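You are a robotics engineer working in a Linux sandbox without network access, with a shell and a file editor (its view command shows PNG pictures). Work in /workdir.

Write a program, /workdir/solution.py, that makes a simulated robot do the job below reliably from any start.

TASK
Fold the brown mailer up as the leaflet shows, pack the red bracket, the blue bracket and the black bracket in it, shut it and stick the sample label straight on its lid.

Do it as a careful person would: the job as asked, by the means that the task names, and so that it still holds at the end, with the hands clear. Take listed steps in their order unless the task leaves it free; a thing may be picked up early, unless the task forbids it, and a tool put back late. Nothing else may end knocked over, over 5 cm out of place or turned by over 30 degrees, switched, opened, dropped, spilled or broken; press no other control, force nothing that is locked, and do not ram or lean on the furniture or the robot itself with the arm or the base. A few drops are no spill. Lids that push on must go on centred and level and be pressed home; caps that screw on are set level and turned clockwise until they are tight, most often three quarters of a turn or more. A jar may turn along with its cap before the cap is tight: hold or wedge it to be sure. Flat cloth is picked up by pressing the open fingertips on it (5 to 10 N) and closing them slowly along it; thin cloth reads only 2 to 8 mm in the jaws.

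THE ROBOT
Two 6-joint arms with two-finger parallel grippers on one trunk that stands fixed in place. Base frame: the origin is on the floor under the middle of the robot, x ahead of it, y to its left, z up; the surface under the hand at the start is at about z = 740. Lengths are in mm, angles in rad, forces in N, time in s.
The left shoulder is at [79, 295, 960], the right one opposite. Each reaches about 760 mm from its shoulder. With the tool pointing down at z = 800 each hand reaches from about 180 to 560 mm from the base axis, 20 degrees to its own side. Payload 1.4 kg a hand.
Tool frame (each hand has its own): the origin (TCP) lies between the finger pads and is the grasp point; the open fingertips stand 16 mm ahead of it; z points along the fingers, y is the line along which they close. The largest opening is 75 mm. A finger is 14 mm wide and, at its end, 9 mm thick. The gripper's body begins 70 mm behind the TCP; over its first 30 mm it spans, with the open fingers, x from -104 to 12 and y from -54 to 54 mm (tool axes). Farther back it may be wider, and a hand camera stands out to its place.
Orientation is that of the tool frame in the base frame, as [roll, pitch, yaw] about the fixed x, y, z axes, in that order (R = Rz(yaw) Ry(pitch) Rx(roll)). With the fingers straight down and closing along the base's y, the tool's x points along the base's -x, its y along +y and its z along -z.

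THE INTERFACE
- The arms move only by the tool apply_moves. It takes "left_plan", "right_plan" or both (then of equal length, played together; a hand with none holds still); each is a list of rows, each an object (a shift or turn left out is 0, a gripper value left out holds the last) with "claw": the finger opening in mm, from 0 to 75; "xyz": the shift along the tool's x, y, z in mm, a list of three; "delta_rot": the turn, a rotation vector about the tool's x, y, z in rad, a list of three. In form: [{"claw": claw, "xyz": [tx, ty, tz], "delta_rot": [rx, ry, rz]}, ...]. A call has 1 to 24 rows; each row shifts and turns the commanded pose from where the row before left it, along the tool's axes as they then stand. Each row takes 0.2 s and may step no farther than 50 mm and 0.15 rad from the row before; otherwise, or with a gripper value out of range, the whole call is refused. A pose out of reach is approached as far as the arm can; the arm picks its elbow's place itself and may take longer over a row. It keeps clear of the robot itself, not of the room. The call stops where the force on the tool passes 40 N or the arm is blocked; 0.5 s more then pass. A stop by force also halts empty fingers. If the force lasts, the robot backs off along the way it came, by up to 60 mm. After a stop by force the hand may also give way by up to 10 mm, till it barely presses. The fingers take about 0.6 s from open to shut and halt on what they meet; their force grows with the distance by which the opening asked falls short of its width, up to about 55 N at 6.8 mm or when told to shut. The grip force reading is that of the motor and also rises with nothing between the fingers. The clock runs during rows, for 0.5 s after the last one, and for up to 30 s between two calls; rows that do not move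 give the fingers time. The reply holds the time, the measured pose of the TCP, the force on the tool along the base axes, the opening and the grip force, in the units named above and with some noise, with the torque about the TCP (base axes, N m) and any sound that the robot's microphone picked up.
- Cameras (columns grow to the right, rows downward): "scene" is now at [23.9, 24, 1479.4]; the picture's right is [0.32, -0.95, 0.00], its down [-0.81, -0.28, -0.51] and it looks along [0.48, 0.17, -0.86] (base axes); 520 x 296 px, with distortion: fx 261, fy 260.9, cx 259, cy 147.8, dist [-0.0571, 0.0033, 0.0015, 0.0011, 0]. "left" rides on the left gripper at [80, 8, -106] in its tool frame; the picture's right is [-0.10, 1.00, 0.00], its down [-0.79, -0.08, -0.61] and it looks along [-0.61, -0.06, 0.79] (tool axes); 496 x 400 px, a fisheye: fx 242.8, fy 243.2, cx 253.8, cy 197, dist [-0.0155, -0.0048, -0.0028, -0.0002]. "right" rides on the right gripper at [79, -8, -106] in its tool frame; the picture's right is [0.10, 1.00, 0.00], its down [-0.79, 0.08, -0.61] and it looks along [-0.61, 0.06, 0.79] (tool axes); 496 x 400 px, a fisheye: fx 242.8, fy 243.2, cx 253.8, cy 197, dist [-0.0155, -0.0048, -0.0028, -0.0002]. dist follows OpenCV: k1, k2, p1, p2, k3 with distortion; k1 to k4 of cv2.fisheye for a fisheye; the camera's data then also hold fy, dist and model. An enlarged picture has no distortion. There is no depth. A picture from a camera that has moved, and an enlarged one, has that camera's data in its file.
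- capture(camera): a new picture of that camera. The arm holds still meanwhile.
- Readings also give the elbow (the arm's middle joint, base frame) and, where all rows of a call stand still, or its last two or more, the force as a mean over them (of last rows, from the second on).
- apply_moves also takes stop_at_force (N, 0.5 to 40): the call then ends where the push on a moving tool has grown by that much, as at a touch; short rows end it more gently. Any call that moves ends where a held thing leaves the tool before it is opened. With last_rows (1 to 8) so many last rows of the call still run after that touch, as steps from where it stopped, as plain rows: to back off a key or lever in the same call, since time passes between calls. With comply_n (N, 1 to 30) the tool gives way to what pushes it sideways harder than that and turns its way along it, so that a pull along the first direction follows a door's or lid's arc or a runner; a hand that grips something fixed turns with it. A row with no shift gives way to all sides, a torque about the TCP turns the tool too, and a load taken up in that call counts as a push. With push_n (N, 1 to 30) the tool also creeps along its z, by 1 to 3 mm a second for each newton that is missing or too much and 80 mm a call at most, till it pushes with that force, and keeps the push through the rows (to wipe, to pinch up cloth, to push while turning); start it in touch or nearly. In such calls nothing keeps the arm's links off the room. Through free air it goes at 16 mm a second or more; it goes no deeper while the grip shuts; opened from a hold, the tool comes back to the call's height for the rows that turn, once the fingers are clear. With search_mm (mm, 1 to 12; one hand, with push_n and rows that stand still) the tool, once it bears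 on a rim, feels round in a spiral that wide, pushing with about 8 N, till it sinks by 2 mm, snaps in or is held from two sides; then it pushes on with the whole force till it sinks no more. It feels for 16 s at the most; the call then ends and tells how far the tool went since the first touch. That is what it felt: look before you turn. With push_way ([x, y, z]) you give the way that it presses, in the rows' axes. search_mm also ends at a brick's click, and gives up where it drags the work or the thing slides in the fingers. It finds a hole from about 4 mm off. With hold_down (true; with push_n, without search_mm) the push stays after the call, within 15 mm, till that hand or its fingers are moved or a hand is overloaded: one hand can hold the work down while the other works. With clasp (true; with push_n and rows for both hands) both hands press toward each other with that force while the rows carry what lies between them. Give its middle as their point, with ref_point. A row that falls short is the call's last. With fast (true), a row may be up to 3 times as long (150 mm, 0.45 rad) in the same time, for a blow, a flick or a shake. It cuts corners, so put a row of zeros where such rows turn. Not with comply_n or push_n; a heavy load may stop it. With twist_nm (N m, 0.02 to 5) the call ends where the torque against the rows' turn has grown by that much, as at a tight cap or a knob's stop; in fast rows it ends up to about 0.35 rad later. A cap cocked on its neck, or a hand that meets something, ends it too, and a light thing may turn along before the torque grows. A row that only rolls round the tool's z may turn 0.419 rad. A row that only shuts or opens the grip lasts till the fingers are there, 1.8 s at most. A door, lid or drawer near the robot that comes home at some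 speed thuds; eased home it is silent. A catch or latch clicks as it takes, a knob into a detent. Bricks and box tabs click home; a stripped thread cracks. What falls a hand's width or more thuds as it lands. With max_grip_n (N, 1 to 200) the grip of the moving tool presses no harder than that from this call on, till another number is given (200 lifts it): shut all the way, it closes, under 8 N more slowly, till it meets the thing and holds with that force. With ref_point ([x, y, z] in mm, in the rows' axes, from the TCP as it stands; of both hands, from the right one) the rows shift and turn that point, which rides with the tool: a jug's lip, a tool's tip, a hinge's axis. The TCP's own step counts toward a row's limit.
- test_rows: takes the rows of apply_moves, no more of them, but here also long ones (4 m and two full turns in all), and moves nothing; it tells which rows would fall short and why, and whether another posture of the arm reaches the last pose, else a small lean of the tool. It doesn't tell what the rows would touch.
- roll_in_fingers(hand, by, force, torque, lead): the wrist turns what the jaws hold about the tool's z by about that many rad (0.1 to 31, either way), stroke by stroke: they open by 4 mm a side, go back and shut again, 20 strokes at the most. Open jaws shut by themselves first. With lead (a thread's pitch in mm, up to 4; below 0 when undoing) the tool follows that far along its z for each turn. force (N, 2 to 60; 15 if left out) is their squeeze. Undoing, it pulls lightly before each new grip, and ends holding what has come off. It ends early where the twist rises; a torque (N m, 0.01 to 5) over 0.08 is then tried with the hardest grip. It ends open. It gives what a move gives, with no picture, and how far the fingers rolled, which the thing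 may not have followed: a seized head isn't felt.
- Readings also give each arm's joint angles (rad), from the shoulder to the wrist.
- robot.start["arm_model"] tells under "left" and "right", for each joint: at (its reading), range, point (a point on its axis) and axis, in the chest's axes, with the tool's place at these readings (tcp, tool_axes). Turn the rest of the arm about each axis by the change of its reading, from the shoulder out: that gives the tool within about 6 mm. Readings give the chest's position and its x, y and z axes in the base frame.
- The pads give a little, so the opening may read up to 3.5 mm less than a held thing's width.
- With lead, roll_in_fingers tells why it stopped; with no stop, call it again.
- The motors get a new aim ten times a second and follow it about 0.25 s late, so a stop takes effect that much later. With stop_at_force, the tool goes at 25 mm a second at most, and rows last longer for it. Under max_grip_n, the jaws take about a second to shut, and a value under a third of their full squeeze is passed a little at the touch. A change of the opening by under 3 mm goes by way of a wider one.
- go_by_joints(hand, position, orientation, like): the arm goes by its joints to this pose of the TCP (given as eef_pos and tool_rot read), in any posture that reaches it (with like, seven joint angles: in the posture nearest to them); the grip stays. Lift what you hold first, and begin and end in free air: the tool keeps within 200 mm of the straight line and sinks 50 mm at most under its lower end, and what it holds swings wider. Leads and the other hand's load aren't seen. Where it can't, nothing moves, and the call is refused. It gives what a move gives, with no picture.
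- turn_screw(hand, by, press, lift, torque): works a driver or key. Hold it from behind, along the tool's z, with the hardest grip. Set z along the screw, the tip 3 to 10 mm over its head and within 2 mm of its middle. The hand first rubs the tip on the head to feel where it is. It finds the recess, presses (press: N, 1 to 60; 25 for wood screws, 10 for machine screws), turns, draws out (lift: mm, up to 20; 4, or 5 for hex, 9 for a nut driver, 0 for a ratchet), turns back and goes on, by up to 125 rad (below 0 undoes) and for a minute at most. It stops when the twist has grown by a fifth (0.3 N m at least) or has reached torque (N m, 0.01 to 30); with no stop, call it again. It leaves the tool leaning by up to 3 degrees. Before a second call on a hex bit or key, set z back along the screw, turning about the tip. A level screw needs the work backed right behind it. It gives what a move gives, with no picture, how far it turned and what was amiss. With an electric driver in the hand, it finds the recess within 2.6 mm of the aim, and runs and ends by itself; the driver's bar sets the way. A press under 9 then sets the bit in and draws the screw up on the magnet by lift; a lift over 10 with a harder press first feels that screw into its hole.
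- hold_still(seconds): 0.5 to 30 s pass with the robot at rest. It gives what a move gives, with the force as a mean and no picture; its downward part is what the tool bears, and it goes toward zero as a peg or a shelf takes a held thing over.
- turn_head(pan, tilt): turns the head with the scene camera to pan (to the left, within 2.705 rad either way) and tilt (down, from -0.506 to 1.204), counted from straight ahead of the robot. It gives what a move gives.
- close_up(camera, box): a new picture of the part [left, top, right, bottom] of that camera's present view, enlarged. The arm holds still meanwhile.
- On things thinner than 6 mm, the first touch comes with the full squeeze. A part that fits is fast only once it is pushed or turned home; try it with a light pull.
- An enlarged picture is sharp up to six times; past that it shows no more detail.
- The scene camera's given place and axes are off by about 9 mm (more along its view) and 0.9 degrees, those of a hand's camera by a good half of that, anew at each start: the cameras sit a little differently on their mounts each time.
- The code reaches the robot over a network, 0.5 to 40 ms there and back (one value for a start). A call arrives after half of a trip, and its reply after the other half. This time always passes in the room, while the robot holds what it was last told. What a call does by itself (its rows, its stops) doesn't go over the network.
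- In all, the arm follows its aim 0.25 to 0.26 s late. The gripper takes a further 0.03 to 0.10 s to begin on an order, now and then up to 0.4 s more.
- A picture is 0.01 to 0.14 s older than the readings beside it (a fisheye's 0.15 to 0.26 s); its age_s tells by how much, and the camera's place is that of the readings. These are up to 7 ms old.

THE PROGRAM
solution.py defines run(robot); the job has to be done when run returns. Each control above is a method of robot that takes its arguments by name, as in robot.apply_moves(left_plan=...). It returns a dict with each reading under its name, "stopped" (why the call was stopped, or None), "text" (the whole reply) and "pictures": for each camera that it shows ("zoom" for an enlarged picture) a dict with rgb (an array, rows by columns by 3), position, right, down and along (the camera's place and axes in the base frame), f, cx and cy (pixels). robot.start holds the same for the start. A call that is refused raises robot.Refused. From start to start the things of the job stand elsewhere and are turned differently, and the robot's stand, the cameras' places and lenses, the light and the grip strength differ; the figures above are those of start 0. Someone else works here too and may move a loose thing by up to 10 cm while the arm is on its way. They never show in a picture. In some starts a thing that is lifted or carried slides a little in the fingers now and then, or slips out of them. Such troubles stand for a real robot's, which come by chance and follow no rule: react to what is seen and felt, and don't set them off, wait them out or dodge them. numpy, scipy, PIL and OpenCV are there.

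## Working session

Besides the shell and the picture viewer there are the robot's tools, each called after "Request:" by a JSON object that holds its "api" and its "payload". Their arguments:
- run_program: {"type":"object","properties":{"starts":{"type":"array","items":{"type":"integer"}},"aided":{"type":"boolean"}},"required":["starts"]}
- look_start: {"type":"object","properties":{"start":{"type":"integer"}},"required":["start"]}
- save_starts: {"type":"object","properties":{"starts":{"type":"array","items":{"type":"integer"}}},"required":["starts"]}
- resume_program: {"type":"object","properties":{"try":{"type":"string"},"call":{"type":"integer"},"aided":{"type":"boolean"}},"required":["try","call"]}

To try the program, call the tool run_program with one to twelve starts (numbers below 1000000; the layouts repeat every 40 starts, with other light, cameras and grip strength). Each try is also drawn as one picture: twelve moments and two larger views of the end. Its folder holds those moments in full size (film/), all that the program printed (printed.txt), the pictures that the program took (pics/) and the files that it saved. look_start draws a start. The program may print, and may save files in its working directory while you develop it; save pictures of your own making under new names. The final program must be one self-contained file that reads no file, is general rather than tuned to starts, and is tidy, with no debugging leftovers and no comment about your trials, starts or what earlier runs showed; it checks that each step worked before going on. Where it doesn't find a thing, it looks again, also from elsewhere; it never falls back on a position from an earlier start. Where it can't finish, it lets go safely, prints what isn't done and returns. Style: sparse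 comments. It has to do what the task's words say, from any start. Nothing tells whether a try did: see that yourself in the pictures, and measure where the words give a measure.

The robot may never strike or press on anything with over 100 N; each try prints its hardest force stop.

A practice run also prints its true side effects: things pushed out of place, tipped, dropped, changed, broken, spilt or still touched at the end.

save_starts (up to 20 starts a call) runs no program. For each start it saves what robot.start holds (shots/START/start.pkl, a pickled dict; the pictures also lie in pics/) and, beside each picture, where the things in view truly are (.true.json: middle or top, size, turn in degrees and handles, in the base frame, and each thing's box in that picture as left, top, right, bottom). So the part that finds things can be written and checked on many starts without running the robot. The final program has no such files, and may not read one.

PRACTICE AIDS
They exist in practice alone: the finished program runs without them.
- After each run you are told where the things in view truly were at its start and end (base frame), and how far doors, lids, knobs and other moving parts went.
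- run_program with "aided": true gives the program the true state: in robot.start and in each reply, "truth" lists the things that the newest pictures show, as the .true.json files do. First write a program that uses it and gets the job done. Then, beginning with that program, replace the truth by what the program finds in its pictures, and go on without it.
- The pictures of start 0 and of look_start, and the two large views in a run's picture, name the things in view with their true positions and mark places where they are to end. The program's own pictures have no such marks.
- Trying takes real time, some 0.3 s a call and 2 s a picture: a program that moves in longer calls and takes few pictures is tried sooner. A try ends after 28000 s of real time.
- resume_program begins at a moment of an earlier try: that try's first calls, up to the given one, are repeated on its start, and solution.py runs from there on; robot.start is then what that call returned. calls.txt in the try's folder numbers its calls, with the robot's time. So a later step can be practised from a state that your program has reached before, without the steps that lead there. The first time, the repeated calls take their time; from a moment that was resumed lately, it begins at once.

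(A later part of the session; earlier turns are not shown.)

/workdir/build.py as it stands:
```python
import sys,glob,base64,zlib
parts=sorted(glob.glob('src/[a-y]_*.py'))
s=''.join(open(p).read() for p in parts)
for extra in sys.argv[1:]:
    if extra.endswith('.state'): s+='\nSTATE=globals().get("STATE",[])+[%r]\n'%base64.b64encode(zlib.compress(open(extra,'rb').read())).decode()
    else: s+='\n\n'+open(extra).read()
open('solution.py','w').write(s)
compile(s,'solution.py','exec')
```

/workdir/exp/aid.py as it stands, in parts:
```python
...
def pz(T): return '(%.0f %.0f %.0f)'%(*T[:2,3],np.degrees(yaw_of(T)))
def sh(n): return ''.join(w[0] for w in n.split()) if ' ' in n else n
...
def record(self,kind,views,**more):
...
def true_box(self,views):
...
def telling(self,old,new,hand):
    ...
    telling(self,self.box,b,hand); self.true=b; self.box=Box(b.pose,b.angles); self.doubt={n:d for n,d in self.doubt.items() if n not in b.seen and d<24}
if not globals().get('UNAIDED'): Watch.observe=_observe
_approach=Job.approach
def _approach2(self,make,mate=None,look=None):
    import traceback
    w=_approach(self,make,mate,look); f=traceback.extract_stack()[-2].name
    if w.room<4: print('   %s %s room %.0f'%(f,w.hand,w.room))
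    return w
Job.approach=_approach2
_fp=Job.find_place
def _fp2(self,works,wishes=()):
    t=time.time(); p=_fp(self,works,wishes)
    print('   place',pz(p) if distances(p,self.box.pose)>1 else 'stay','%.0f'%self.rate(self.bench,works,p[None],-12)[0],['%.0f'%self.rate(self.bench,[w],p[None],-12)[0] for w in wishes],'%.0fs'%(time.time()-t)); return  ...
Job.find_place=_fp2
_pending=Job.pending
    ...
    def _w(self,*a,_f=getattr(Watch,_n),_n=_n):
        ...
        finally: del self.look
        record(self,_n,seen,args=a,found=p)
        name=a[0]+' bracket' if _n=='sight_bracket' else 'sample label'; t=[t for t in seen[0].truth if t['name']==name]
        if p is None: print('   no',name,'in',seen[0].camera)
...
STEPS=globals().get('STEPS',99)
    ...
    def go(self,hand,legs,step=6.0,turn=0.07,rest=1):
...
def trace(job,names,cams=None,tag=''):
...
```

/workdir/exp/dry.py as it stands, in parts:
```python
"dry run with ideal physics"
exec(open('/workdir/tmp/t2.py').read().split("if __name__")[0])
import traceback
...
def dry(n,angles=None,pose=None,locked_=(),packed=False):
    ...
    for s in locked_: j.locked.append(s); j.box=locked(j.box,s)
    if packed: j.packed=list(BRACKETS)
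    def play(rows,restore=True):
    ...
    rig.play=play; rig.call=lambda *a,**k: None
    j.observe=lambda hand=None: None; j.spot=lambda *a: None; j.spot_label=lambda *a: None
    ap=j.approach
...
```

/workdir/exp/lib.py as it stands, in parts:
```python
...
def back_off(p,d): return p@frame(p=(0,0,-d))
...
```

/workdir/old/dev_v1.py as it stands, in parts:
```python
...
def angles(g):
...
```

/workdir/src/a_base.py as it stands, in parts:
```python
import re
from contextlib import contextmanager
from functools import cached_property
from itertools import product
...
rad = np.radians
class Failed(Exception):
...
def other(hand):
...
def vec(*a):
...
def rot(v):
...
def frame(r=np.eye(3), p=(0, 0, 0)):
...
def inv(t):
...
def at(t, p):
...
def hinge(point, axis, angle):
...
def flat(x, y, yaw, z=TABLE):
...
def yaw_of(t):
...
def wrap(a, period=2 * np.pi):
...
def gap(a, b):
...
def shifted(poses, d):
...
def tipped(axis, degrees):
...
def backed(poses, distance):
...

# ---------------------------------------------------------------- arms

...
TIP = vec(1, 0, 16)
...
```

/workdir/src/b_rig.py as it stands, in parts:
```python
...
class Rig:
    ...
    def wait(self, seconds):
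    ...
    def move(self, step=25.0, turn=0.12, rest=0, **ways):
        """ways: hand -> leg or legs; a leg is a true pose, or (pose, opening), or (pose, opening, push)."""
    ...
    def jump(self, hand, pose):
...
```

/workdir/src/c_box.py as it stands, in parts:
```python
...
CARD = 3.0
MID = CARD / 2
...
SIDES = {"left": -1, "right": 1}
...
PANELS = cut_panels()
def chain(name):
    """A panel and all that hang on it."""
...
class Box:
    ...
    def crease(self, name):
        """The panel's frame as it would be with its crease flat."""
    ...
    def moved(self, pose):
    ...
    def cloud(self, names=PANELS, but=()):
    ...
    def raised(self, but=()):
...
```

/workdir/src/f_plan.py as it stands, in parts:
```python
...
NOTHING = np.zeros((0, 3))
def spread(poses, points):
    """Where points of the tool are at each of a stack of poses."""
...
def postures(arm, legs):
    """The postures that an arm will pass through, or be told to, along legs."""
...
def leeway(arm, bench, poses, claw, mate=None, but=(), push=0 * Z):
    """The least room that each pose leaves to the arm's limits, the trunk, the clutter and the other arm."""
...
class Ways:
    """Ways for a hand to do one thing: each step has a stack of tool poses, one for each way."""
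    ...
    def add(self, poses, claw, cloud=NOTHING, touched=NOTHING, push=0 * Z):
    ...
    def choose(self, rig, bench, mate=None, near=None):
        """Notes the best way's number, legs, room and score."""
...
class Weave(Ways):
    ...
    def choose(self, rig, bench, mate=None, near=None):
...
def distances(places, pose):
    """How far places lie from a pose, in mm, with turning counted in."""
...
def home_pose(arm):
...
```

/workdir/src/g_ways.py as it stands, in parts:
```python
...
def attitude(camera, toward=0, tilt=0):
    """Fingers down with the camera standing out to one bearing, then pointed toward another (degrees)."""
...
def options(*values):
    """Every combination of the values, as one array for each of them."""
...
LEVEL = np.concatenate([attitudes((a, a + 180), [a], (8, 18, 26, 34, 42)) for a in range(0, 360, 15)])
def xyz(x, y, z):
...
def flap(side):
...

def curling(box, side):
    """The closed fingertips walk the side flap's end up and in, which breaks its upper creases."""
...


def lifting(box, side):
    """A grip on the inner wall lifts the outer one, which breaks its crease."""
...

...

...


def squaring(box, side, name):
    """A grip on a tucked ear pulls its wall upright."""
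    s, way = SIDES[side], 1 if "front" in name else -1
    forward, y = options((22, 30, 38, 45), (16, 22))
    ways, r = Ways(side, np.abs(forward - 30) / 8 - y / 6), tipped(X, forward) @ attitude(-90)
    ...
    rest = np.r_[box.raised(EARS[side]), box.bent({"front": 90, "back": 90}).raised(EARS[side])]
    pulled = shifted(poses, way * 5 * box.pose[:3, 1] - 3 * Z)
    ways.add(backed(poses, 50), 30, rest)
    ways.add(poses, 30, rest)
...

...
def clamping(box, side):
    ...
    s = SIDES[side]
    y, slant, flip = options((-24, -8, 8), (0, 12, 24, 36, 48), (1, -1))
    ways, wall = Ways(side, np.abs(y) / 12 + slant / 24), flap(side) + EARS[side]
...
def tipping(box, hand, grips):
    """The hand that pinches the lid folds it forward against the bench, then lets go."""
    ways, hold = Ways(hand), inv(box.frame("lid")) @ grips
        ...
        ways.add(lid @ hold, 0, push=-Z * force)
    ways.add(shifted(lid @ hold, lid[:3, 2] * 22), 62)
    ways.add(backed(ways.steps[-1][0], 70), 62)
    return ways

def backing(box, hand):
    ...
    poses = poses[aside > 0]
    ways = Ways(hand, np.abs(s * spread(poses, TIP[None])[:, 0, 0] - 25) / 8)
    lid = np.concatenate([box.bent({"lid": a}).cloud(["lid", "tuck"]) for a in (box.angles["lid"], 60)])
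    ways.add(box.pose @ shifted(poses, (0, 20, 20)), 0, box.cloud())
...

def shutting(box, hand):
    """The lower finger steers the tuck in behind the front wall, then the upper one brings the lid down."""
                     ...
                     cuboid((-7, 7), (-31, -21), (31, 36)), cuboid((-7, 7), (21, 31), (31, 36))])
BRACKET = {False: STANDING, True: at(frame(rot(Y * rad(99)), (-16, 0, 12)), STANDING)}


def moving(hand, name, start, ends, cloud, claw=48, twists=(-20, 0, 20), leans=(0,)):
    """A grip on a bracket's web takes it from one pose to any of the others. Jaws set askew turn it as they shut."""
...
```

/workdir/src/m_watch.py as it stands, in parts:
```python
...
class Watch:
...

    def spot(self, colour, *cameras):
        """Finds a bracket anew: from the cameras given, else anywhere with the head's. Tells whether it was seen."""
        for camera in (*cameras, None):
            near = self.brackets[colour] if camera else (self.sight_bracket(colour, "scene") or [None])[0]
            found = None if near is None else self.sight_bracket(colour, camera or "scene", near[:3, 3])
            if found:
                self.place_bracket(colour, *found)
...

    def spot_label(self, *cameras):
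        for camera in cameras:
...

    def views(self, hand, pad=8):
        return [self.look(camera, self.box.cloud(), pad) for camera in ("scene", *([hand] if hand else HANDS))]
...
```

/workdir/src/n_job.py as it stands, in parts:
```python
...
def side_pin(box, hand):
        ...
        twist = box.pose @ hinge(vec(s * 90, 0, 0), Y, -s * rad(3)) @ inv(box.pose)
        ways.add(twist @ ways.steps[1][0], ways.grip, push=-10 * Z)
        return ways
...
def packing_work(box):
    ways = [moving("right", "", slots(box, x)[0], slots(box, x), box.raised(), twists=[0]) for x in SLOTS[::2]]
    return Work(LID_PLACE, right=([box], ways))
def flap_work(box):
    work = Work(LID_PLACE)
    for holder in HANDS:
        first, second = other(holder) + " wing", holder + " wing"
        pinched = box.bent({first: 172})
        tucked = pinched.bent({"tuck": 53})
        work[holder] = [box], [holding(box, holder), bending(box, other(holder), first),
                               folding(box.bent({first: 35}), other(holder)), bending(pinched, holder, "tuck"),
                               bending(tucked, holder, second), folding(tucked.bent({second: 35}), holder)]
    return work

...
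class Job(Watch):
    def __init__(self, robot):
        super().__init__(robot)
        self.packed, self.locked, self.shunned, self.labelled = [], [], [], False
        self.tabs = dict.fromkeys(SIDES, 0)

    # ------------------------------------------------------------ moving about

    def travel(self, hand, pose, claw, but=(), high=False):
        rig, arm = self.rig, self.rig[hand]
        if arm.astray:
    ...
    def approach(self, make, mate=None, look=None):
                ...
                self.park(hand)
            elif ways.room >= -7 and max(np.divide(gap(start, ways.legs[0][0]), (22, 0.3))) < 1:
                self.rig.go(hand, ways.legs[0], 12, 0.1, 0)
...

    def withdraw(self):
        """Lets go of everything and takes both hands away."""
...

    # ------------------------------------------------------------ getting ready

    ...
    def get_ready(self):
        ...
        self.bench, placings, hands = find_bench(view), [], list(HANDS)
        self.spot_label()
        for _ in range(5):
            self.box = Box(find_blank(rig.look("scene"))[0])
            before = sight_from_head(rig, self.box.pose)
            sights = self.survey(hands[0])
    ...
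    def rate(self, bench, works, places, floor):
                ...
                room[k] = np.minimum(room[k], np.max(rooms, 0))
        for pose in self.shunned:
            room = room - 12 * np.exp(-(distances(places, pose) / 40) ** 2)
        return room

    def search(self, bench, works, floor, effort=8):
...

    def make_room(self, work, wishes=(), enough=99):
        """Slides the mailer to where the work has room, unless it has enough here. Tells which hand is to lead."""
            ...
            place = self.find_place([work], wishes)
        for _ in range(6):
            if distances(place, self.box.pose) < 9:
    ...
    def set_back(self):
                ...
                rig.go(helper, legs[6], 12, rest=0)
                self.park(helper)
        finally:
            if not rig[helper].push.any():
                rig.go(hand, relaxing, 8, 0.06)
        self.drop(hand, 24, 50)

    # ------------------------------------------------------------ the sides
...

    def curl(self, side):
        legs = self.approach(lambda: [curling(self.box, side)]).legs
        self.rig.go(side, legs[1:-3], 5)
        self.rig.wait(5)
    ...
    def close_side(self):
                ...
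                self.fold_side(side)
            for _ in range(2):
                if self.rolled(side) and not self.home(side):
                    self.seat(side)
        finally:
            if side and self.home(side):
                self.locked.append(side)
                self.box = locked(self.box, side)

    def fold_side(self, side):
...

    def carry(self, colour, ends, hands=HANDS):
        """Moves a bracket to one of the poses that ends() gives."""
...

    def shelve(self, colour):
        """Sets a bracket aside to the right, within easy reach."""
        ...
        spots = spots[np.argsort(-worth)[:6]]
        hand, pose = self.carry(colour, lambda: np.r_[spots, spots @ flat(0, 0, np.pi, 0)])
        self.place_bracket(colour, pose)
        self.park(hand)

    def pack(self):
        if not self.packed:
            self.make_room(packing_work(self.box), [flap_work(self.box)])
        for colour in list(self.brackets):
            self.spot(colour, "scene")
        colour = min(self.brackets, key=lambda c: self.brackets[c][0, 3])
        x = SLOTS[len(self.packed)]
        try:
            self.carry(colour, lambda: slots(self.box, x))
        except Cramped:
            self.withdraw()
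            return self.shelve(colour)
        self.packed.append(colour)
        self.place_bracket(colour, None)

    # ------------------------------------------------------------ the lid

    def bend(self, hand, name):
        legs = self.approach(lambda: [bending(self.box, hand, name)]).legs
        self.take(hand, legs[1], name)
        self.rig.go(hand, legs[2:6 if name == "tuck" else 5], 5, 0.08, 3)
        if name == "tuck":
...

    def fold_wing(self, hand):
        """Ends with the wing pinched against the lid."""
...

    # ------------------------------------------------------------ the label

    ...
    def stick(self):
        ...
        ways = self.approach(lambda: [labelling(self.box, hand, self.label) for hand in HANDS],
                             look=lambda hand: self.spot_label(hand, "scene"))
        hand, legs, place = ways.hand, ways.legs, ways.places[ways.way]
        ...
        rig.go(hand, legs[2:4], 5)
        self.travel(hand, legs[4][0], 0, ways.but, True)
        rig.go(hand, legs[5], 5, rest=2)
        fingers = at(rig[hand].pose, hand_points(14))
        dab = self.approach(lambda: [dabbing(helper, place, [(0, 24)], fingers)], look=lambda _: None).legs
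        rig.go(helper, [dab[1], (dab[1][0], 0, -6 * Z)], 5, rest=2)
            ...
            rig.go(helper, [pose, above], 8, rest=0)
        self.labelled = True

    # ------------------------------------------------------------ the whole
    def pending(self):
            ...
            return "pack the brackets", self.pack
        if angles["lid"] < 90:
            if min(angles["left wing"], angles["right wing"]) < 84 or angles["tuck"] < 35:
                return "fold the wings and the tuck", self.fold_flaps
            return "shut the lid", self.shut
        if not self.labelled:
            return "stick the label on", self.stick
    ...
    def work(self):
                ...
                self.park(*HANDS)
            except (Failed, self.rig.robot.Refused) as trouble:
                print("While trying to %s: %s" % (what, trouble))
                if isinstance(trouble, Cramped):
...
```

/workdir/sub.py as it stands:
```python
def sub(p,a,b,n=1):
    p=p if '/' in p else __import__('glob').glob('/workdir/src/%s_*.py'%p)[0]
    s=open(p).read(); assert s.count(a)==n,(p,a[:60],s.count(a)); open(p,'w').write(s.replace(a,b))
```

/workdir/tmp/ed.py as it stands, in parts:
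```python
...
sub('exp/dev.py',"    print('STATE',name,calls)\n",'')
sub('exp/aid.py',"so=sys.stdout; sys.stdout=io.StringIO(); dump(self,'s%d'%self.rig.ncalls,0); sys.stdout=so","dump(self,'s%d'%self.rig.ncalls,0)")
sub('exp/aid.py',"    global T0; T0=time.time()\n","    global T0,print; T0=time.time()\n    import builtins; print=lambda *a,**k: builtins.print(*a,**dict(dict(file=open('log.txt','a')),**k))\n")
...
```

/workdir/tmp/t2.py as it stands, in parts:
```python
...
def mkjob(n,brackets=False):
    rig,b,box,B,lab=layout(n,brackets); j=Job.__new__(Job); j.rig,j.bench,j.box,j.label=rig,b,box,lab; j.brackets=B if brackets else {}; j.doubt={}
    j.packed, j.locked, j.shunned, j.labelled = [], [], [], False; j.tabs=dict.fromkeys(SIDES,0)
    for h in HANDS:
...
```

```bash
cd /workdir && cp -r src keep/src_128b && cat > tmp/ed1.py <<'EOF'
import sys; sys.path.insert(0,'/workdir')
from sub import sub
import re
def cut(p,a,b,new):
    import glob
    f=glob.glob('/workdir/src/%s_*.py'%p)[0]; s=open(f).read(); i=s.index(a); j=s.index(b,i) if b else len(s); open(f,'w').write(s[:i]+new+s[j:])
cut('g','def curling(','def lifting(','''# The trailing finger's place (x, z), the opening, the pushes inward and down.
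CURL = ((225, 22, 75, 0, 0), (224, 0, 75, 0, 5), (213, 0, 75, 6.5, 3), (211, 16, 75, 6.5, 0), (205, 31, 75, 5.5, 0),
        (194, 44, 66, 4, 0), (178, 52, 50, 3, 0), (160, 54, 32, 1.5, 0), (142, 48, 26, 1.5, 0),
        (175, 52, 55, 0, 0), (197, 54, 72, 0, 0), (200, 100, 72, 0, 0))


def curling(box, side, effort=1.0):
    """One finger's pad walks the side flap's end up and in, which breaks its upper creases."""
    s = SIDES[side]
    lean, = options((15, 24, 33))
    ways, r = Ways(side, lean / 6), tipped(X, lean) @ tipped(Y, s * 6) @ attitude(-90)
    inward, rest = -s * box.pose[:3, 0], box.raised(flap(side))
    for x, z, claw, force, down in CURL:
        ways.add(box.pose @ tip_at(r, vec(s * x, -10, z), vec(8, toward(r[0], s * X) * claw / 2, 16)), claw,
                 rest if x > 170 else NOTHING, push=inward * force * effort - Z * down)
    return ways


''')
sub('g','''    pulled = shifted(poses, way * 5 * box.pose[:3, 1] - 3 * Z)
''','''    pulled = hinge(box.crease(name)[:3, 3] * 0 + box.frame(wall)[:3, 3], box.frame(wall)[:3, 1], rad(box.angles[wall] - 93)) @ poses
'''.replace("box.crease(name)[:3, 3] * 0 + ",""))
sub('g','''    s, way = SIDES[side], 1 if "front" in name else -1
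''','''    s, way, wall = SIDES[side], 1 if "front" in name else -1, PANELS[name].parent
''')
sub('g','options((-24, -8, 8), (0, 12, 24, 36, 48), (1, -1))','options((-36, -24, -8, 8), (0, 12, 24, 36, 48, 56, 64), (1, -1))')
cut('g','def shutting(','# -------','''def tuck_end(box):
    """Where the tuck's end lies from the inner rim of the front wall's top, in the mailer's axes."""
    end, top = (at(inv(box.pose) @ box.frame(name), (PANELS[name].length, 0, 0)) for name in ("tuck", "front"))
    return end - top - Y * CARD


def shutting(box, hand, line=None):
    """The lower finger steers the tuck in behind the front wall, then the upper one brings the lid down."""
    line = -25 * SIDES[hand] if line is None else line
    tilt, lean, swing, camera, share = options((42, 48), (-24, -12, 0, 12, 24), (-24, -12, 0, 12, 24), (0, 180), (1, 0.4, -0.4))
    ways, x = Ways(hand, (np.abs(lean) + np.abs(swing)) / 10 + (1 - share) * 5), share * np.clip(line, -45, 45)
    r = box.pose[:3, :3] @ tipped(Z, swing) @ tipped(Y, lean) @ tipped(X, tilt) @ attitude(camera)
    lower, back, lid, tuck = -toward(r, box.pose[:3, 1]), *(box.angles[name] for name in ("back", "lid", "tuck"))
    more = np.clip(1.2 * (8 - tuck_end(box.bent({"lid": 150 - back, "tuck": 96}))[1]), -4, 14)
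    for slope, fold, force in ((0, tuck - 16, 0), (0, tuck, 0), (124, 66, 1), (134, 82, 2), (141, 94 + more, 3),
                               (148, 97 + more, 3.3), (157, 96 + more, 3.3)):
        bent = box.bent({"lid": max(lid, slope - back), "tuck": fold})
        ways.add(tip_at(r, at(bent.frame("tuck"), xyz(36, -x, -MID)), xyz(1, lower * 21, 16)), 42,
                 bent.raised(chain("lid") + ["front"]), push=bent.frame("tuck")[:3, 2] * force)
    for claw in (32, 22, 12):
        ways.add(tip_at(r, at(box.pose, xyz(x, -57, 64)), xyz(1, lower * claw / 2, 16)), claw, push=-4 * Z)
    ways.add(shifted(ways.steps[-1][0], Z * 30), 12)
    return ways


def pressing(box, hand):
    """The closed fingertips press the lid home."""
    poses = box.pose @ standing(LEVEL, 0, vec(0, -34, 60))
    ways = Ways(hand, (1 + LEVEL[:, 2, 2]) * 8)
    for up, force in ((70, 0), (25, 0), (0, 0), (0, 8), (0, 0), (60, 0)):
        ways.add(shifted(poses, Z * up), 0, box.cloud() if up > 60 else NOTHING, push=-Z * force)
    return ways


''')
cut('g','def moving(','MANNERS','''def moving(hand, name, start, lies, ends, cloud, claw=48, twists=(-20, 0, 20), leans=(0,)):
    """A grip across a bracket takes it from one pose to any of the others. Jaws set askew turn it as they shut."""
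    camera, tilt, twist, lean, end = options((90, 270), (-46, -36, -24, -12, 0, 12, 24, 36, 46), twists, leans,
                                             range(len(ends)))
    ways = Ways(hand, np.abs(tilt) / 12 + np.abs(twist) / 9 + np.abs(lean) / 5, but=[name])
    ways.ends, r = ends[end.astype(int)], attitude(camera, camera + 180, tilt)
    claw, height, held = (claw + 13, 8, 36) if lies else (claw, 14, 8)
    hold, askew = tip_at(r, Z * height), tipped(Z, twist) @ tipped(Y, lean) @ r
    pick = tip_at(askew, xyz(-lean / 20, 0, height))
    pick[:, 2, 3] += np.maximum(3 - pick[:, 2, 3] - tip_corners(askew, claw)[..., 2].min(1), 0)
    pick = start @ pick
    own = np.r_[cuboid((-7, 7), (-33, -20, 20, 33), (8, 22, 36)), cuboid((-12, 12), (-22, 0, 22), [6])]
    ways.add(backed(pick, 60), claw, cloud)
    ways.add(pick, claw, cloud, at(start @ LYING if lies else start, own))
    ways.add(shifted(pick, Z * 70), held)
    ways.add(shifted(ways.ends @ hold, Z * 70), held, cloud)
    ways.add(ways.ends @ hold, held + 16, cloud)
    ways.add(backed(ways.ends @ hold, 75), held + 16, cloud)
    return ways


''')
sub('g','''BRACKET = {False: STANDING, True: at(frame(rot(Y * rad(99)), (-16, 0, 12)), STANDING)}''','''LYING = frame(rot(Y * rad(99)), (-16, 0, 12))
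BRACKET = {False: STANDING, True: at(LYING, STANDING)}''')
sub('g','''    ways.add(shifted(lid @ hold, lid[:3, 2] * 22), 62)
    ways.add(backed(ways.steps[-1][0], 70), 62)
''','')
sub('g','folds it forward against the bench, then lets go.','folds it forward against the bench.')
sub('g','''    ways = Ways(hand, np.abs(s * spread(poses, TIP[None])[:, 0, 0] - 25) / 8)
''','''    ways = Ways(hand, np.abs(s * spread(poses, TIP[None])[:, 0, 0] - 15) / 6)
''')

# ---- watch
sub('m','''    def spot(self, colour, *cameras):
        """Finds a bracket anew: from the cameras given, else anywhere with the head's. Tells whether it was seen."""
        for camera in (*cameras, None):
            near = self.brackets[colour] if camera else (self.sight_bracket(colour, "scene") or [None])[0]
            found = None if near is None else self.sight_bracket(colour, camera or "scene", near[:3, 3])
''','''    def spot(self, colour, *cameras, wide="scene"):
        """Finds a bracket anew: near its last place with the cameras, else anywhere. Tells whether it was seen."""
        for camera in (*cameras, None):
            near = self.brackets[colour] if camera else (self.sight_bracket(colour, wide) or [None])[0]
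            found = None if near is None else self.sight_bracket(colour, camera or wide, near[:3, 3])
''')
cut('m','    def spot_label(','    def views(','''    def spot_label(self, *cameras, wide="scene"):
        for camera in (*cameras, None):
            near = self.label if camera else self.sight_label(wide)
            found = None if near is None else self.sight_label(camera or wide, near[:3, 3])
            if found is not None:
                self.place_label(found)
                return True
        return False

''')

# ---- job
sub('n','ways.grip, push=-10 * Z)','ways.grip, push=-13 * Z)')
sub('n','slots(box, x)[0], slots(box, x)','slots(box, x)[0], False, slots(box, x)')
sub('n','''    for holder in HANDS:
        first,''','''    for holder in [hand for hand in HANDS if box.angles[hand + " wing"] < 20] or HANDS:
        first,''')
sub('n','''        work[holder] = [box], [holding(box, holder), bending(box, other(holder), first),
                               folding(box.bent({first: 35}), other(holder)), bending(pinched, holder, "tuck"),
                               bending(tucked, holder, second), folding(tucked.bent({second: 35}), holder)]
''','''        needs = [(second, holding(box, holder)), (first, bending(box, other(holder), first)),
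                 (None, folding(box.bent({first: 35}), other(holder))), ("tuck", bending(pinched, holder, "tuck")),
                 (second, bending(tucked, holder, second)), (None, folding(tucked.bent({second: 35}), holder))]
        work[holder] = [box], [ways for name, ways in needs if box.angles.get(name, 0) < 20]
''')
sub('n','''        self.packed, self.locked, self.shunned, self.labelled = [], [], [], False
''','''        self.packed, self.shunned, self.labelled = {}, [], False
''')
sub('n','''            elif ways.room >= -7 and max(np.divide(gap(start, ways.legs[0][0]), (22, 0.3))) < 1:''','''            elif ways.room >= -7 and max(np.divide(gap(self.rig[hand].aim, ways.legs[0][0]), (22, 0.3))) < 1:''')
cut('n','    def withdraw(','    # ------------------------------------------------------------ getting ready','''    def back_off(self, hand, claw):
        rig, arm = self.rig, self.rig[hand]
        arm.contact = TIP
        if gap(arm.aim, home_pose(arm))[0] > 5:
            if arm.astray:
                rig.jump(hand, arm.pose)
            rig.go(hand, arm.pose, 15, rest=0)
            rig.grip(hand, max(arm.claw, claw))
            for _ in range(2):
                rig.go(hand, backed(arm.aim, 25), 12, rest=0)

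    def withdraw(self):
        """Lets go of everything and takes both hands away; wide open, if the mailer comes along."""
        for claw in (24, 75):
            for hand in HANDS:
                with suppress(*self.troubles):
                    self.back_off(hand, claw)
            with suppress(Lost):
                self.observe()
                break
        for hand, arm in self.rig.arms.items():
            try:
                self.park(hand)
            except self.troubles:
                with suppress(*self.troubles):
                    self.rig.jump(hand, home_pose(arm))

    def seek(self, what, spot, *cameras):
        """Spots a thing; failing that, with the hands out of the way, and then from the hands over the bench."""
        if spot(*cameras):
            return
        self.park(*HANDS)
        if spot():
            return
        for y, hand in product((300, 120), HANDS[::-1]):
            with suppress(Cramped):
                self.travel(hand, frame(attitude(180, 0, 22), (410, self.rig[hand].side * y, 1000)), 75)
            seen = spot(wide=hand)
            self.park(hand)
            if seen:
                return
        raise Failed("the %s isn't to be seen" % what)

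    def seek_bracket(self, colour, *cameras):
        self.seek(colour + " bracket", partial(self.spot, colour), *cameras)

''')
sub('a','from contextlib import contextmanager\nfrom functools import cached_property','from contextlib import contextmanager, suppress\nfrom functools import cached_property, partial')
sub('n','''        self.tabs = dict.fromkeys(SIDES, 0)
''','''        self.tabs = dict.fromkeys(SIDES, 0)

    @property
    def troubles(self):
        return Failed, self.rig.robot.Refused
''')
sub('n','''        self.spot_label()
        for colour in BRACKETS:
            self.spot(colour)
''','''        self.seek("label", self.spot_label)
        for colour in BRACKETS:
            self.seek_bracket(colour)
''')
sub('n','''        for pose in self.shunned:
            room = room - 12 * np.exp(-(distances(places, pose) / 40) ** 2)
        return room
''','''        return room - self.dislike(places)

    def dislike(self, places):
        """A mark against places near those where the work has proved cramped."""
        return sum(12 * np.exp(-(distances(places, pose) / 40) ** 2) for pose in self.shunned)
''')
cut('n','    def make_room(','        for _ in range(6):','''    def make_room(self, work, wishes=()):
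        """Slides the mailer to where the work has room. Tells which hand is to lead."""
        place = self.find_place([work], wishes)
''')
sub('n','''    def curl(self, side):
        legs = self.approach(lambda: [curling(self.box, side)]).legs
''','''    def curl(self, side, effort):
        legs = self.approach(lambda: [curling(self.box, side, effort)]).legs
''')
sub('n','''        for _ in range(2):
            if sum(self.box.angles[name] for name in flap(side)) < 40:
                self.curl(side)
        if self.box.angles[side + " outer"] < 22:
            self.lift(side)
        for name in EARS[side] if not self.locked else ():
            self.square(side, name)
''','''        for effort in (1, 1.25, 1.5, None):
            if sum(self.box.angles[name] for name in flap(side)) > 40:
                break
            if not effort:
                raise Failed("a side flap stays flat")
            self.curl(side, effort)
        if self.box.angles[side + " outer"] < 22:
            self.lift(side)
        for name in EARS[side]:
            if self.box.angles[PANELS[name].parent] < 84 and self.choose([squaring(self.box, side, name)]).room > -3:
                self.square(side, name)
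''')
cut('n','    def carry(','    def shelve(','''    def carry(self, colour, ends):
        """Moves a bracket to one of the poses that ends() gives."""
        def make():
            return [moving(hand, colour, self.brackets[colour], self.lies[colour], ends(), self.box.raised(), **manner)
                    for hand in HANDS for manner in MANNERS]

        rig, ways = self.rig, self.approach(make, look=lambda hand: self.seek_bracket(colour, hand, "scene"))
        hand, legs, shift, before = ways.hand, ways.legs, np.eye(4), self.box.pose
        self.take(hand, legs[1], colour + " bracket")
        try:
            rig.go(hand, legs[2][0], 12)
            self.travel(hand, legs[3][0], 0, ways.but)
            if rig[hand].width > 1 and self.in_box(ways.ends[ways.way]):
                self.observe(hand)
                shift = self.box.pose @ inv(before)
                self.travel(hand, shift @ legs[3][0], 0, ways.but)
            if rig[hand].width < 1:
                raise Failed("the %s bracket has slipped out of the fingers" % colour)
        except Failed:
            if rig[hand].width > 1:
                self.travel(hand, legs[2][0], 0, ways.but)
                rig.go(hand, legs[1][0], 8)
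            raise
        rig.go(hand, shift @ legs[4][0], 8)
        rig.grip(hand, max(legs[4][1], rig[hand].width + 12))
        rig.go(hand, shift @ legs[5][0], 12, rest=0)
        self.place_bracket(colour, shift @ ways.ends[ways.way], self.lies[colour])
        self.park(hand)
        self.observe()
        self.spot(colour, "scene")

''')
sub('n','''        hand, pose = self.carry(colour, lambda: np.r_[spots, spots @ flat(0, 0, np.pi, 0)])
        self.place_bracket(colour, pose)
        self.park(hand)
''','''        self.carry(colour, lambda: np.r_[spots, spots @ flat(0, 0, np.pi, 0)])
''')
cut('n','    def pack(','    # ------------------------------------------------------------ the lid','''    def pack(self):
        for colour in list(self.brackets):
            self.spot(colour, "scene")
        colour = min(self.brackets, key=lambda c: (not self.in_box(self.brackets[c]), self.brackets[c][0, 3]))
        again = self.in_box(self.brackets[colour])
        if not self.packed and not again:
            self.make_room(packing_work(self.box), [flap_work(self.box)])
        x = max(SLOTS, key=lambda x: min([34] + [abs(x - taken) for taken in self.packed.values()]))
        try:
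            self.carry(colour, lambda: slots(self.box, x))
        except Cramped:
            self.withdraw()
            if not again:
                return self.shelve(colour)
        corners = at(inv(self.box.pose) @ self.brackets[colour], np.vstack(BRACKET[self.lies[colour]]))
        clear = corners[:, 1].min() > -47 and np.abs(corners[:, 0]).max() < 70
        if self.in_box(self.brackets[colour]) and (clear or again):
            self.packed[colour] = corners[:, 0].mean()
            del self.brackets[colour]

''')
cut('n','    def fold_wing(','    # ------------------------------------------------------------ the label','''    def fold_wing(self, hand, pinching):
        """Ends with the wing pinched against the lid. The other hand, if it holds on, takes up the push."""
        rig, name, holder = self.rig, hand + " wing", other(hand)
        if self.box.angles[name] < 20:
            self.bend(hand, name)
        legs = self.approach(lambda: [folding(self.box, hand)]).legs
        hold, claw, share = rig[holder].aim, rig[holder].claw, rig[holder].claw == 0
        self.enter(hand, legs[1])
        pinching.append(hand)
        rig.move(5, 0.1, 1, **{hand: legs[2:-1], holder: [(hold, claw, -leg[2] * share) for leg in legs[2:-1]]})
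        rig.move(3, 0.1, 2, **{hand: legs[-1], holder: hold})
        rig.wait(6)
        self.expect({name: 170 if rig[hand].width < 12 else 100}, 8)

    def let_go(self, hand):
        arm = self.rig[hand]
        self.expect({hand + " wing": 103})
        self.rig.go(hand, (shifted(arm.aim, self.box.frame("lid")[:3, 2] * 27), 75), 5, rest=0)
        self.rig.go(hand, backed(arm.aim, 70), 10, rest=0)

    def tip_lid(self, hand):
        rig, legs = self.rig, self.choose([tipping(self.box, hand, self.rig[hand].aim[None])]).legs
        poses = np.array([leg[0] for leg in legs[:4]])
        count = int(np.cumprod(leeway(rig[hand], self.bench, poses, 6) > 0).sum())
        if count > 2:
            rig.go(hand, legs[1:count], 5, rest=2)
            rig.wait(4)
            rig.go(hand, legs[4 if count == 4 else 1][0], 5, rest=0)
            self.expect({"lid": 25 if count == 4 else 15})

    def fold_flaps(self):
        holder = self.make_room(flap_work(self.box), [shutting_work(self.box), self.label_work()])
        worker, pinching, holds = other(holder), [], self.box.angles[holder + " wing"] < 20
        if holds:
            legs = self.approach(lambda: [holding(self.box, holder)], self.postures(folding(self.box, worker))).legs
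            self.take(holder, legs[1], "lid")
        try:
            self.fold_wing(worker, pinching)
            if holds:
                self.drop(holder, 30, 70)
            if self.box.angles["tuck"] < 40:
                self.bend(holder, "tuck")
            self.fold_wing(holder, pinching)
            self.let_go(pinching.pop(0))
            self.park(worker)
            if self.box.angles["lid"] < 12:
                self.tip_lid(holder)
        finally:
            for hand in pinching:
                self.let_go(hand)

    def shutting_hand(self):
        """The mailer is moved only if it must be, for its tipped lid leaves few grips."""
        work = shutting_work(self.box)
        rooms = {hand: min(ways.choose(self.rig, self.bench).room for ways in needs) for hand, (_, needs) in work.items()}
        hand = max(rooms, key=rooms.get)
        if rooms[hand] - self.dislike(self.box.pose) > -4:
            return hand
        try:
            return self.make_room(work)
        except Cramped:
            self.withdraw()
            return hand

    def steer_tuck(self, hand, line):
        rig, legs = self.rig, self.approach(lambda: [shutting(self.box, hand, line)]).legs
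        planned, deeper = self.box.pose, 0

        def adjusted(pose, claw, push, share=1.0):
            return self.box.pose @ shifted(inv(planned) @ pose, Y * deeper * share), claw, push

        rig.go(hand, legs[1:6], 5)
        self.expect({"lid": 148 - self.box.angles["back"], "tuck": 98}, 15)
        for _ in range(4):
            self.observe(hand)
            lack = 7 - tuck_end(self.box)[1]
            if lack < 1.5:
                break
            deeper += min(lack, 6)
            rig.go(hand, adjusted(*legs[5]), 3, rest=2)
            self.expect({name: self.box.angles[name] for name in ("lid", "tuck")}, 8)
        rig.go(hand, adjusted(*legs[6]), 4)
        for leg, share in zip(legs[7:10], (0.5, 0.2, 0)):
            rig.go(hand, adjusted(*leg, share), 3, rest=2)
        rig.go(hand, [rig[hand].aim, adjusted(*legs[10], 0)], 6, rest=0)
        self.expect({"lid": 92, "tuck": 88}, 30)

    def shut(self):
        rig, hand = self.rig, self.shutting_hand()
        stop = other(hand)
        legs = self.approach(lambda: [backing(self.box, stop)], self.postures(shutting(self.box, hand))).legs
        pose, ahead = legs[1][0], -self.box.pose[:3, 1]
        self.enter(stop, shifted(pose, Z * 4 - ahead * 4))
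        pose = shifted(pose, ahead * 9)
        rig.go(stop, [shifted(pose, Z * 3), pose, (pose, 0, -12 * Z)], 4)
        self.box = self.box.moved(shifted(self.box.pose, ahead * 5))
        self.steer_tuck(hand, at(inv(self.box.pose) @ pose, TIP)[0])
        clear = shifted(pose, Z * 5 - ahead * 15)
        rig.go(stop, [pose, clear, backed(clear, 40)], 8, rest=0)
        self.observe(hand)

    def press_lid(self):
        rig, ways = self.rig, self.approach(lambda: [pressing(self.box, hand) for hand in HANDS])
        self.enter(ways.hand, ways.legs[1])
        rig.go(ways.hand, ways.legs[2:4], 4, rest=2)
        rig.wait(6)
        rig.go(ways.hand, ways.legs[4:], 8, rest=0)
        self.expect({"lid": 181 - self.box.angles["back"]}, 10)
        self.pressed = True

''')
sub('n','self.packed, self.shunned, self.labelled = {}, [], False','self.packed, self.shunned, self.pressed, self.labelled = {}, [], False, False')
sub('n','''                             look=lambda hand: self.spot_label(hand, "scene"))''','''                             look=lambda hand: self.seek("label", self.spot_label, hand, "scene"))''')
sub('n','''        if angles["lid"] < 90:
            if min(angles["left wing"], angles["right wing"]) < 84 or angles["tuck"] < 35:
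                return "fold the wings and the tuck", self.fold_flaps
            return "shut the lid", self.shut
''','''        _, inside, above = tuck_end(self.box)
        if inside < -4 or above > -4:
            if angles["lid"] < 45 and (min(angles["left wing"], angles["right wing"]) < 84 or angles["tuck"] < 35):
                return "fold the wings and the tuck", self.fold_flaps
            return "shut the lid", self.shut
        if not self.pressed or angles["back"] + angles["lid"] < 176:
            return "press the lid home", self.press_lid
''')
sub('n','''            except (Failed, self.rig.robot.Refused) as trouble:
                print("While''','''            except self.troubles as trouble:
                print("While''')
EOF
python3 tmp/ed1.py && python3 build.py && grep -n "Refused" src/*.py
```

```text
src/n_job.py:96:        return Failed, self.rig.robot.Refused
```

```bash
cd /workdir && cat > tmp/ed2.py <<'EOF'
exec(open('/workdir/tmp/ed1.py').read().split("cut('g','def curling(")[0])
sub('n','''        rig.go(hand, legs[1:6], 5)
''','''        for leg in legs[1:6]:
            rig.go(hand, leg, 5)
''')
sub('n','rig.grip(hand, max(arm.claw, claw))','rig.grip(hand, max(arm.claw or arm.width + 12, claw))')
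sub('n','''        self.travel(hand, legs[4][0], 0, ways.but, True)
''','''        self.travel(hand, legs[4][0], 0, ways.but, True)
        if self.sight_label("scene", self.label[:3, 3]) is not None:
            raise Failed("the label has stayed on its feeder")
''')
sub('n','''        self.labelled = True
''','''        self.park(helper)
        self.observe()
        if self.label_on_lid() is None:
            raise Failed("the label isn't to be seen on the lid")
        self.labelled = True
''')
sub('m','''    def views(''','''    def label_on_lid(self):
        """The label's pose from where it should be on the lid, or None."""
        place = label_place(self.box)
        found = find_label(self.look("scene", self.box.cloud(), 12), place[2, 3], place[:3, 3])
        return inv(place) @ found[0] if found else None

    def views(''')
sub('exp/aid.py',"if not globals().get('UNAIDED'): Watch.observe=_observe",'''_real=Watch.observe
def _observe_un(self,hand=None):
    seen=[]; old,doubt=self.box,dict(self.doubt); self.look=lambda *b:(seen.append(Watch.look(self,*b)),seen[-1])[1]
    try: _real(self,hand)
    finally:
        del self.look
        new=self.box; new.tilt=0; err=''
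        if any(v.truth for v in seen):
            self.box=old; b=self.true=true_box(self,seen); self.box=new; new.tilt=b.tilt
            err=' '.join('%s:%.0f/%.0f'%(sh(k),new.angles[k],b.angles[k]) for k in b.seen if abs(new.angles[k]-b.angles[k])>(7 if k.split()[-1] not in ('top','inner') else 14) and not (k.split()[0] in self.locked and 'wing' not in k))
            if distances(new.pose,b.pose)>6: err+=' pose%s'%pz(b.pose)
            record(self,'box',seen,hand=hand,prior=(old.pose,dict(old.angles),doubt),true=(b.pose,b.angles,b.seen,b.tilt))
        else: record(self,'box',seen,hand=hand,prior=(old.pose,dict(old.angles),doubt),true=(new.pose,new.angles,set(),0))
        telling(self,old,new,hand)
        if err or len(seen)>3: print('   ERR#%d'%self.rig.ncalls,err,'%dviews'%len(seen) if len(seen)>3 else '')
Watch.observe=_observe_un if globals().get('UNAIDED') else _observe
_lol=Watch.label_on_lid
def _lol2(self):
    p=_lol(self); print('   label',None if p is None else '%s %.1f'%(p[:2,3].round(),np.degrees(wrap(yaw_of(p),np.pi)))); return p
Watch.label_on_lid=_lol2''')
sub('exp/aid.py',"        record(self,_n,seen,args=a,found=p)\n","        record(self,_n,seen,args=a,found=p); r=p\n        if p is not None and _n=='sight_bracket':\n            if p[1]: print('   lies',a[0])\n            p=p[0]\n")
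sub('exp/aid.py',"        return p\n    setattr(Watch,_n,_w)","        return r\n    setattr(Watch,_n,_w)")
sub('exp/aid.py',"    import traceback\n    w=_approach(self,make,mate,look); f=traceback.extract_stack()[-2].name\n","    import traceback\n    f=traceback.extract_stack()[-2].name\n    try: w=_approach(self,make,mate,look)\n    except Failed: print('   in',f); raise\n")
sub('tmp/t2.py',"j.packed, j.locked, j.shunned, j.labelled = [], [], [], False;","j.packed, j.locked, j.shunned, j.labelled = {}, [], [], False; j.pressed=False; j.lies=dict.fromkeys(BRACKETS,False);")
sub('exp/dry.py',"j.packed=list(BRACKETS)","j.packed=dict(zip(BRACKETS,SLOTS))")
sub('exp/dry.py',"j.spot=lambda *a: None; j.spot_label=lambda *a: None","j.spot=lambda *a: True; j.spot_label=lambda *a: True; j.sight_label=lambda *a: None; j.label_on_lid=lambda: np.eye(4)")
EOF
python3 tmp/ed2.py && cat > tmp/cfg.py <<'EOF'
STOP=(); MAXFAIL=5; STEPS=26; UNAIDED=True; SEEN=(); WATCHED=[]
def prepare(job):
    trace(job,('haul','pry_front','set_front','set_back','close_side','pack','fold_flaps','shut','press_lid','stick'))
    import traceback
    tr=Job.travel
    def travel(self,hand,pose,claw,but=(),high=False):
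        tr(self,hand,pose,claw,but,high)
        if high: record(self,'held',[self.look('scene',pose[:3,3]+cuboid((-110,110),(-110,110),[-20])),self.look(hand),self.look(other(hand))],hand=hand,pose=self.rig[hand].pose,box=self.box.pose)
    Job.travel=travel
EOF
(OMP_NUM_THREADS=1 timeout 560 python3 exp/dry.py 16 > tmp/d16.txt 2>&1 &) ; OMP_NUM_THREADS=1 timeout 560 python3 exp/dry.py 6 > tmp/d6.txt 2>&1; sleep 20; for f in tmp/d16.txt tmp/d6.txt; do tail -n 75 $f | tr '\n' ';' | sed 's/  */ /g'; echo; echo; done
```

```text
raise the front wall (478 246 -131); lift_front/pry_front left room 48 0s;raise the front wall (478 246 -131); lift_front/pry_front left room 27 0s;raise the front wall (478 246 -131); place (480 255 -140) 16 ['11'] 2s; lift_front/haul left room 21 0s;set the front wall upright (480 255 -140); place (480 255 -140) 16 [] 0s; set_front/pin right room 9 1s; work/set_front left room 11 2s;set the back wall upright (480 255 -140); place (480 255 -140) 11 [] 1s; set_back/take_ear left room 28 0s; set_back/take_ear right room 8 0s; work/set_back left room 9 1s;close the sides (480 255 -140); place (420 205 -100) 15 ['-83', '15'] 19s; make_room/haul left room 25 1s; fold_side/pin left room 8 3s; fold_side/tuck_ear right room 8 2s; fold_side/tuck_ear right room -2 1s; fold_side/curl right room 14 1s; fold_side/lift right room 39 0s; fold_side/roll right room 21 0s;close the sides (420 205 -100); place (420 105 -90) 17 [] 2s; make_room/haul left room 28 0s; fold_side/pin right room 6 0s; fold_side/tuck_ear left room 11 2s; fold_side/tuck_ear left room 4 2s; fold_side/curl left room 14 1s; fold_side/lift left room 50 0s; fold_side/roll left room 7 0s;pack the brackets (420 105 -90); place (420 80 -90) 23 ['8'] 5s; make_room/haul left room 28 0s; pack/carry left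 room 7 1s;pack the brackets (420 80 -90); pack/carry right room 17 1s;pack the brackets (420 80 -90); pack/carry right room 4 1s;fold the wings and the tuck (420 80 -90); place (400 -95 -90) 13 ['23', '23'] 13s; make_room/haul left room 28 0s; work/fold_flaps left room 20 0s; fold_wing/bend right room 17 0s; fold_flaps/fold_wing right room 19 0s; fold_flaps/bend left room 11 0s; fold_wing/bend left room 10 0s; fold_flaps/fold_wing left room 4 0s;shut the lid (400 -95 -90); work/shut right room 9 2s; shut/steer_tuck left room 24 1s;press the lid home (395 -95 -90); work/press_lid right room 28 0s;stick the label on (395 -95 -90); work/stick right room 6 0s; work/stick left room 22 0s; work/stick left room 24 0s;None (395 -95 -90);

raise the front wall (451 53 -86); lift_front/pry_front left room 48 0s;raise the front wall (451 53 -86); lift_front/pry_front left room 26 0s;raise the front wall (451 53 -86); place (480 180 -140) 14 ['14'] 2s; lift_front/haul left room 9 1s;set the front wall upright (480 180 -140); place (440 180 -130) 22 [] 1s; make_room/haul left room 32 1s; set_front/pin right room 11 1s; work/set_front left room 10 2s;set the back wall upright (440 180 -130); place (420 230 -120) 17 [] 1s; make_room/haul left room 25 0s; set_back/take_ear left room 25 0s; set_back/take_ear right room 15 0s; work/set_back left room 9 1s;close the sides (420 230 -120); place (400 105 -90) 17 ['15', '17'] 12s; make_room/haul left room 25 0s; fold_side/pin left room 11 3s; fold_side/tuck_ear right room 9 2s; fold_side/tuck_ear right room 2 2s; fold_side/curl right room 14 0s; fold_side/lift right room 37 0s; fold_side/roll right room 27 0s;close the sides (400 105 -90); place (400 105 -90) 15 [] 2s; fold_side/pin right room 5 0s; fold_side/tuck_ear left room 11 2s; fold_side/tuck_ear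 left room 4 3s; fold_side/curl left room 14 1s; fold_side/lift left room 40 0s; fold_side/roll left room 6 0s;pack the brackets (400 105 -90); place (420 -70 -90) 13 ['13'] 7s; make_room/haul left room 28 0s; pack/carry right room 7 1s;pack the brackets (420 -70 -90); pack/carry right room 8 1s;pack the brackets (420 -70 -90); pack/carry right room 7 1s;fold the wings and the tuck (420 -70 -90); place (380 -120 -100) 15 ['24', '21'] 11s; make_room/haul left room 28 0s; work/fold_flaps left room 20 0s; fold_wing/bend right room 17 0s; fold_flaps/fold_wing right room 14 0s; fold_flaps/bend left room 15 0s; fold_wing/bend left room 11 0s; fold_flaps/fold_wing left room 4 0s;shut the lid (380 -120 -100); work/shut right room 9 1s; shut/steer_tuck left room 9 0s;press the lid home (375 -119 -100); work/press_lid right room 28 0s;stick the label on (375 -119 -100); work/stick right room 6 0s; work/stick left room 23 0s; work/stick left room 38 0s;None (375 -119 -100);
```

```bash
cd /workdir && python3 build.py exp/dev.py tmp/cfg.py exp/aid.py && cp -r src keep/src_129
```

```text
(no output)
```

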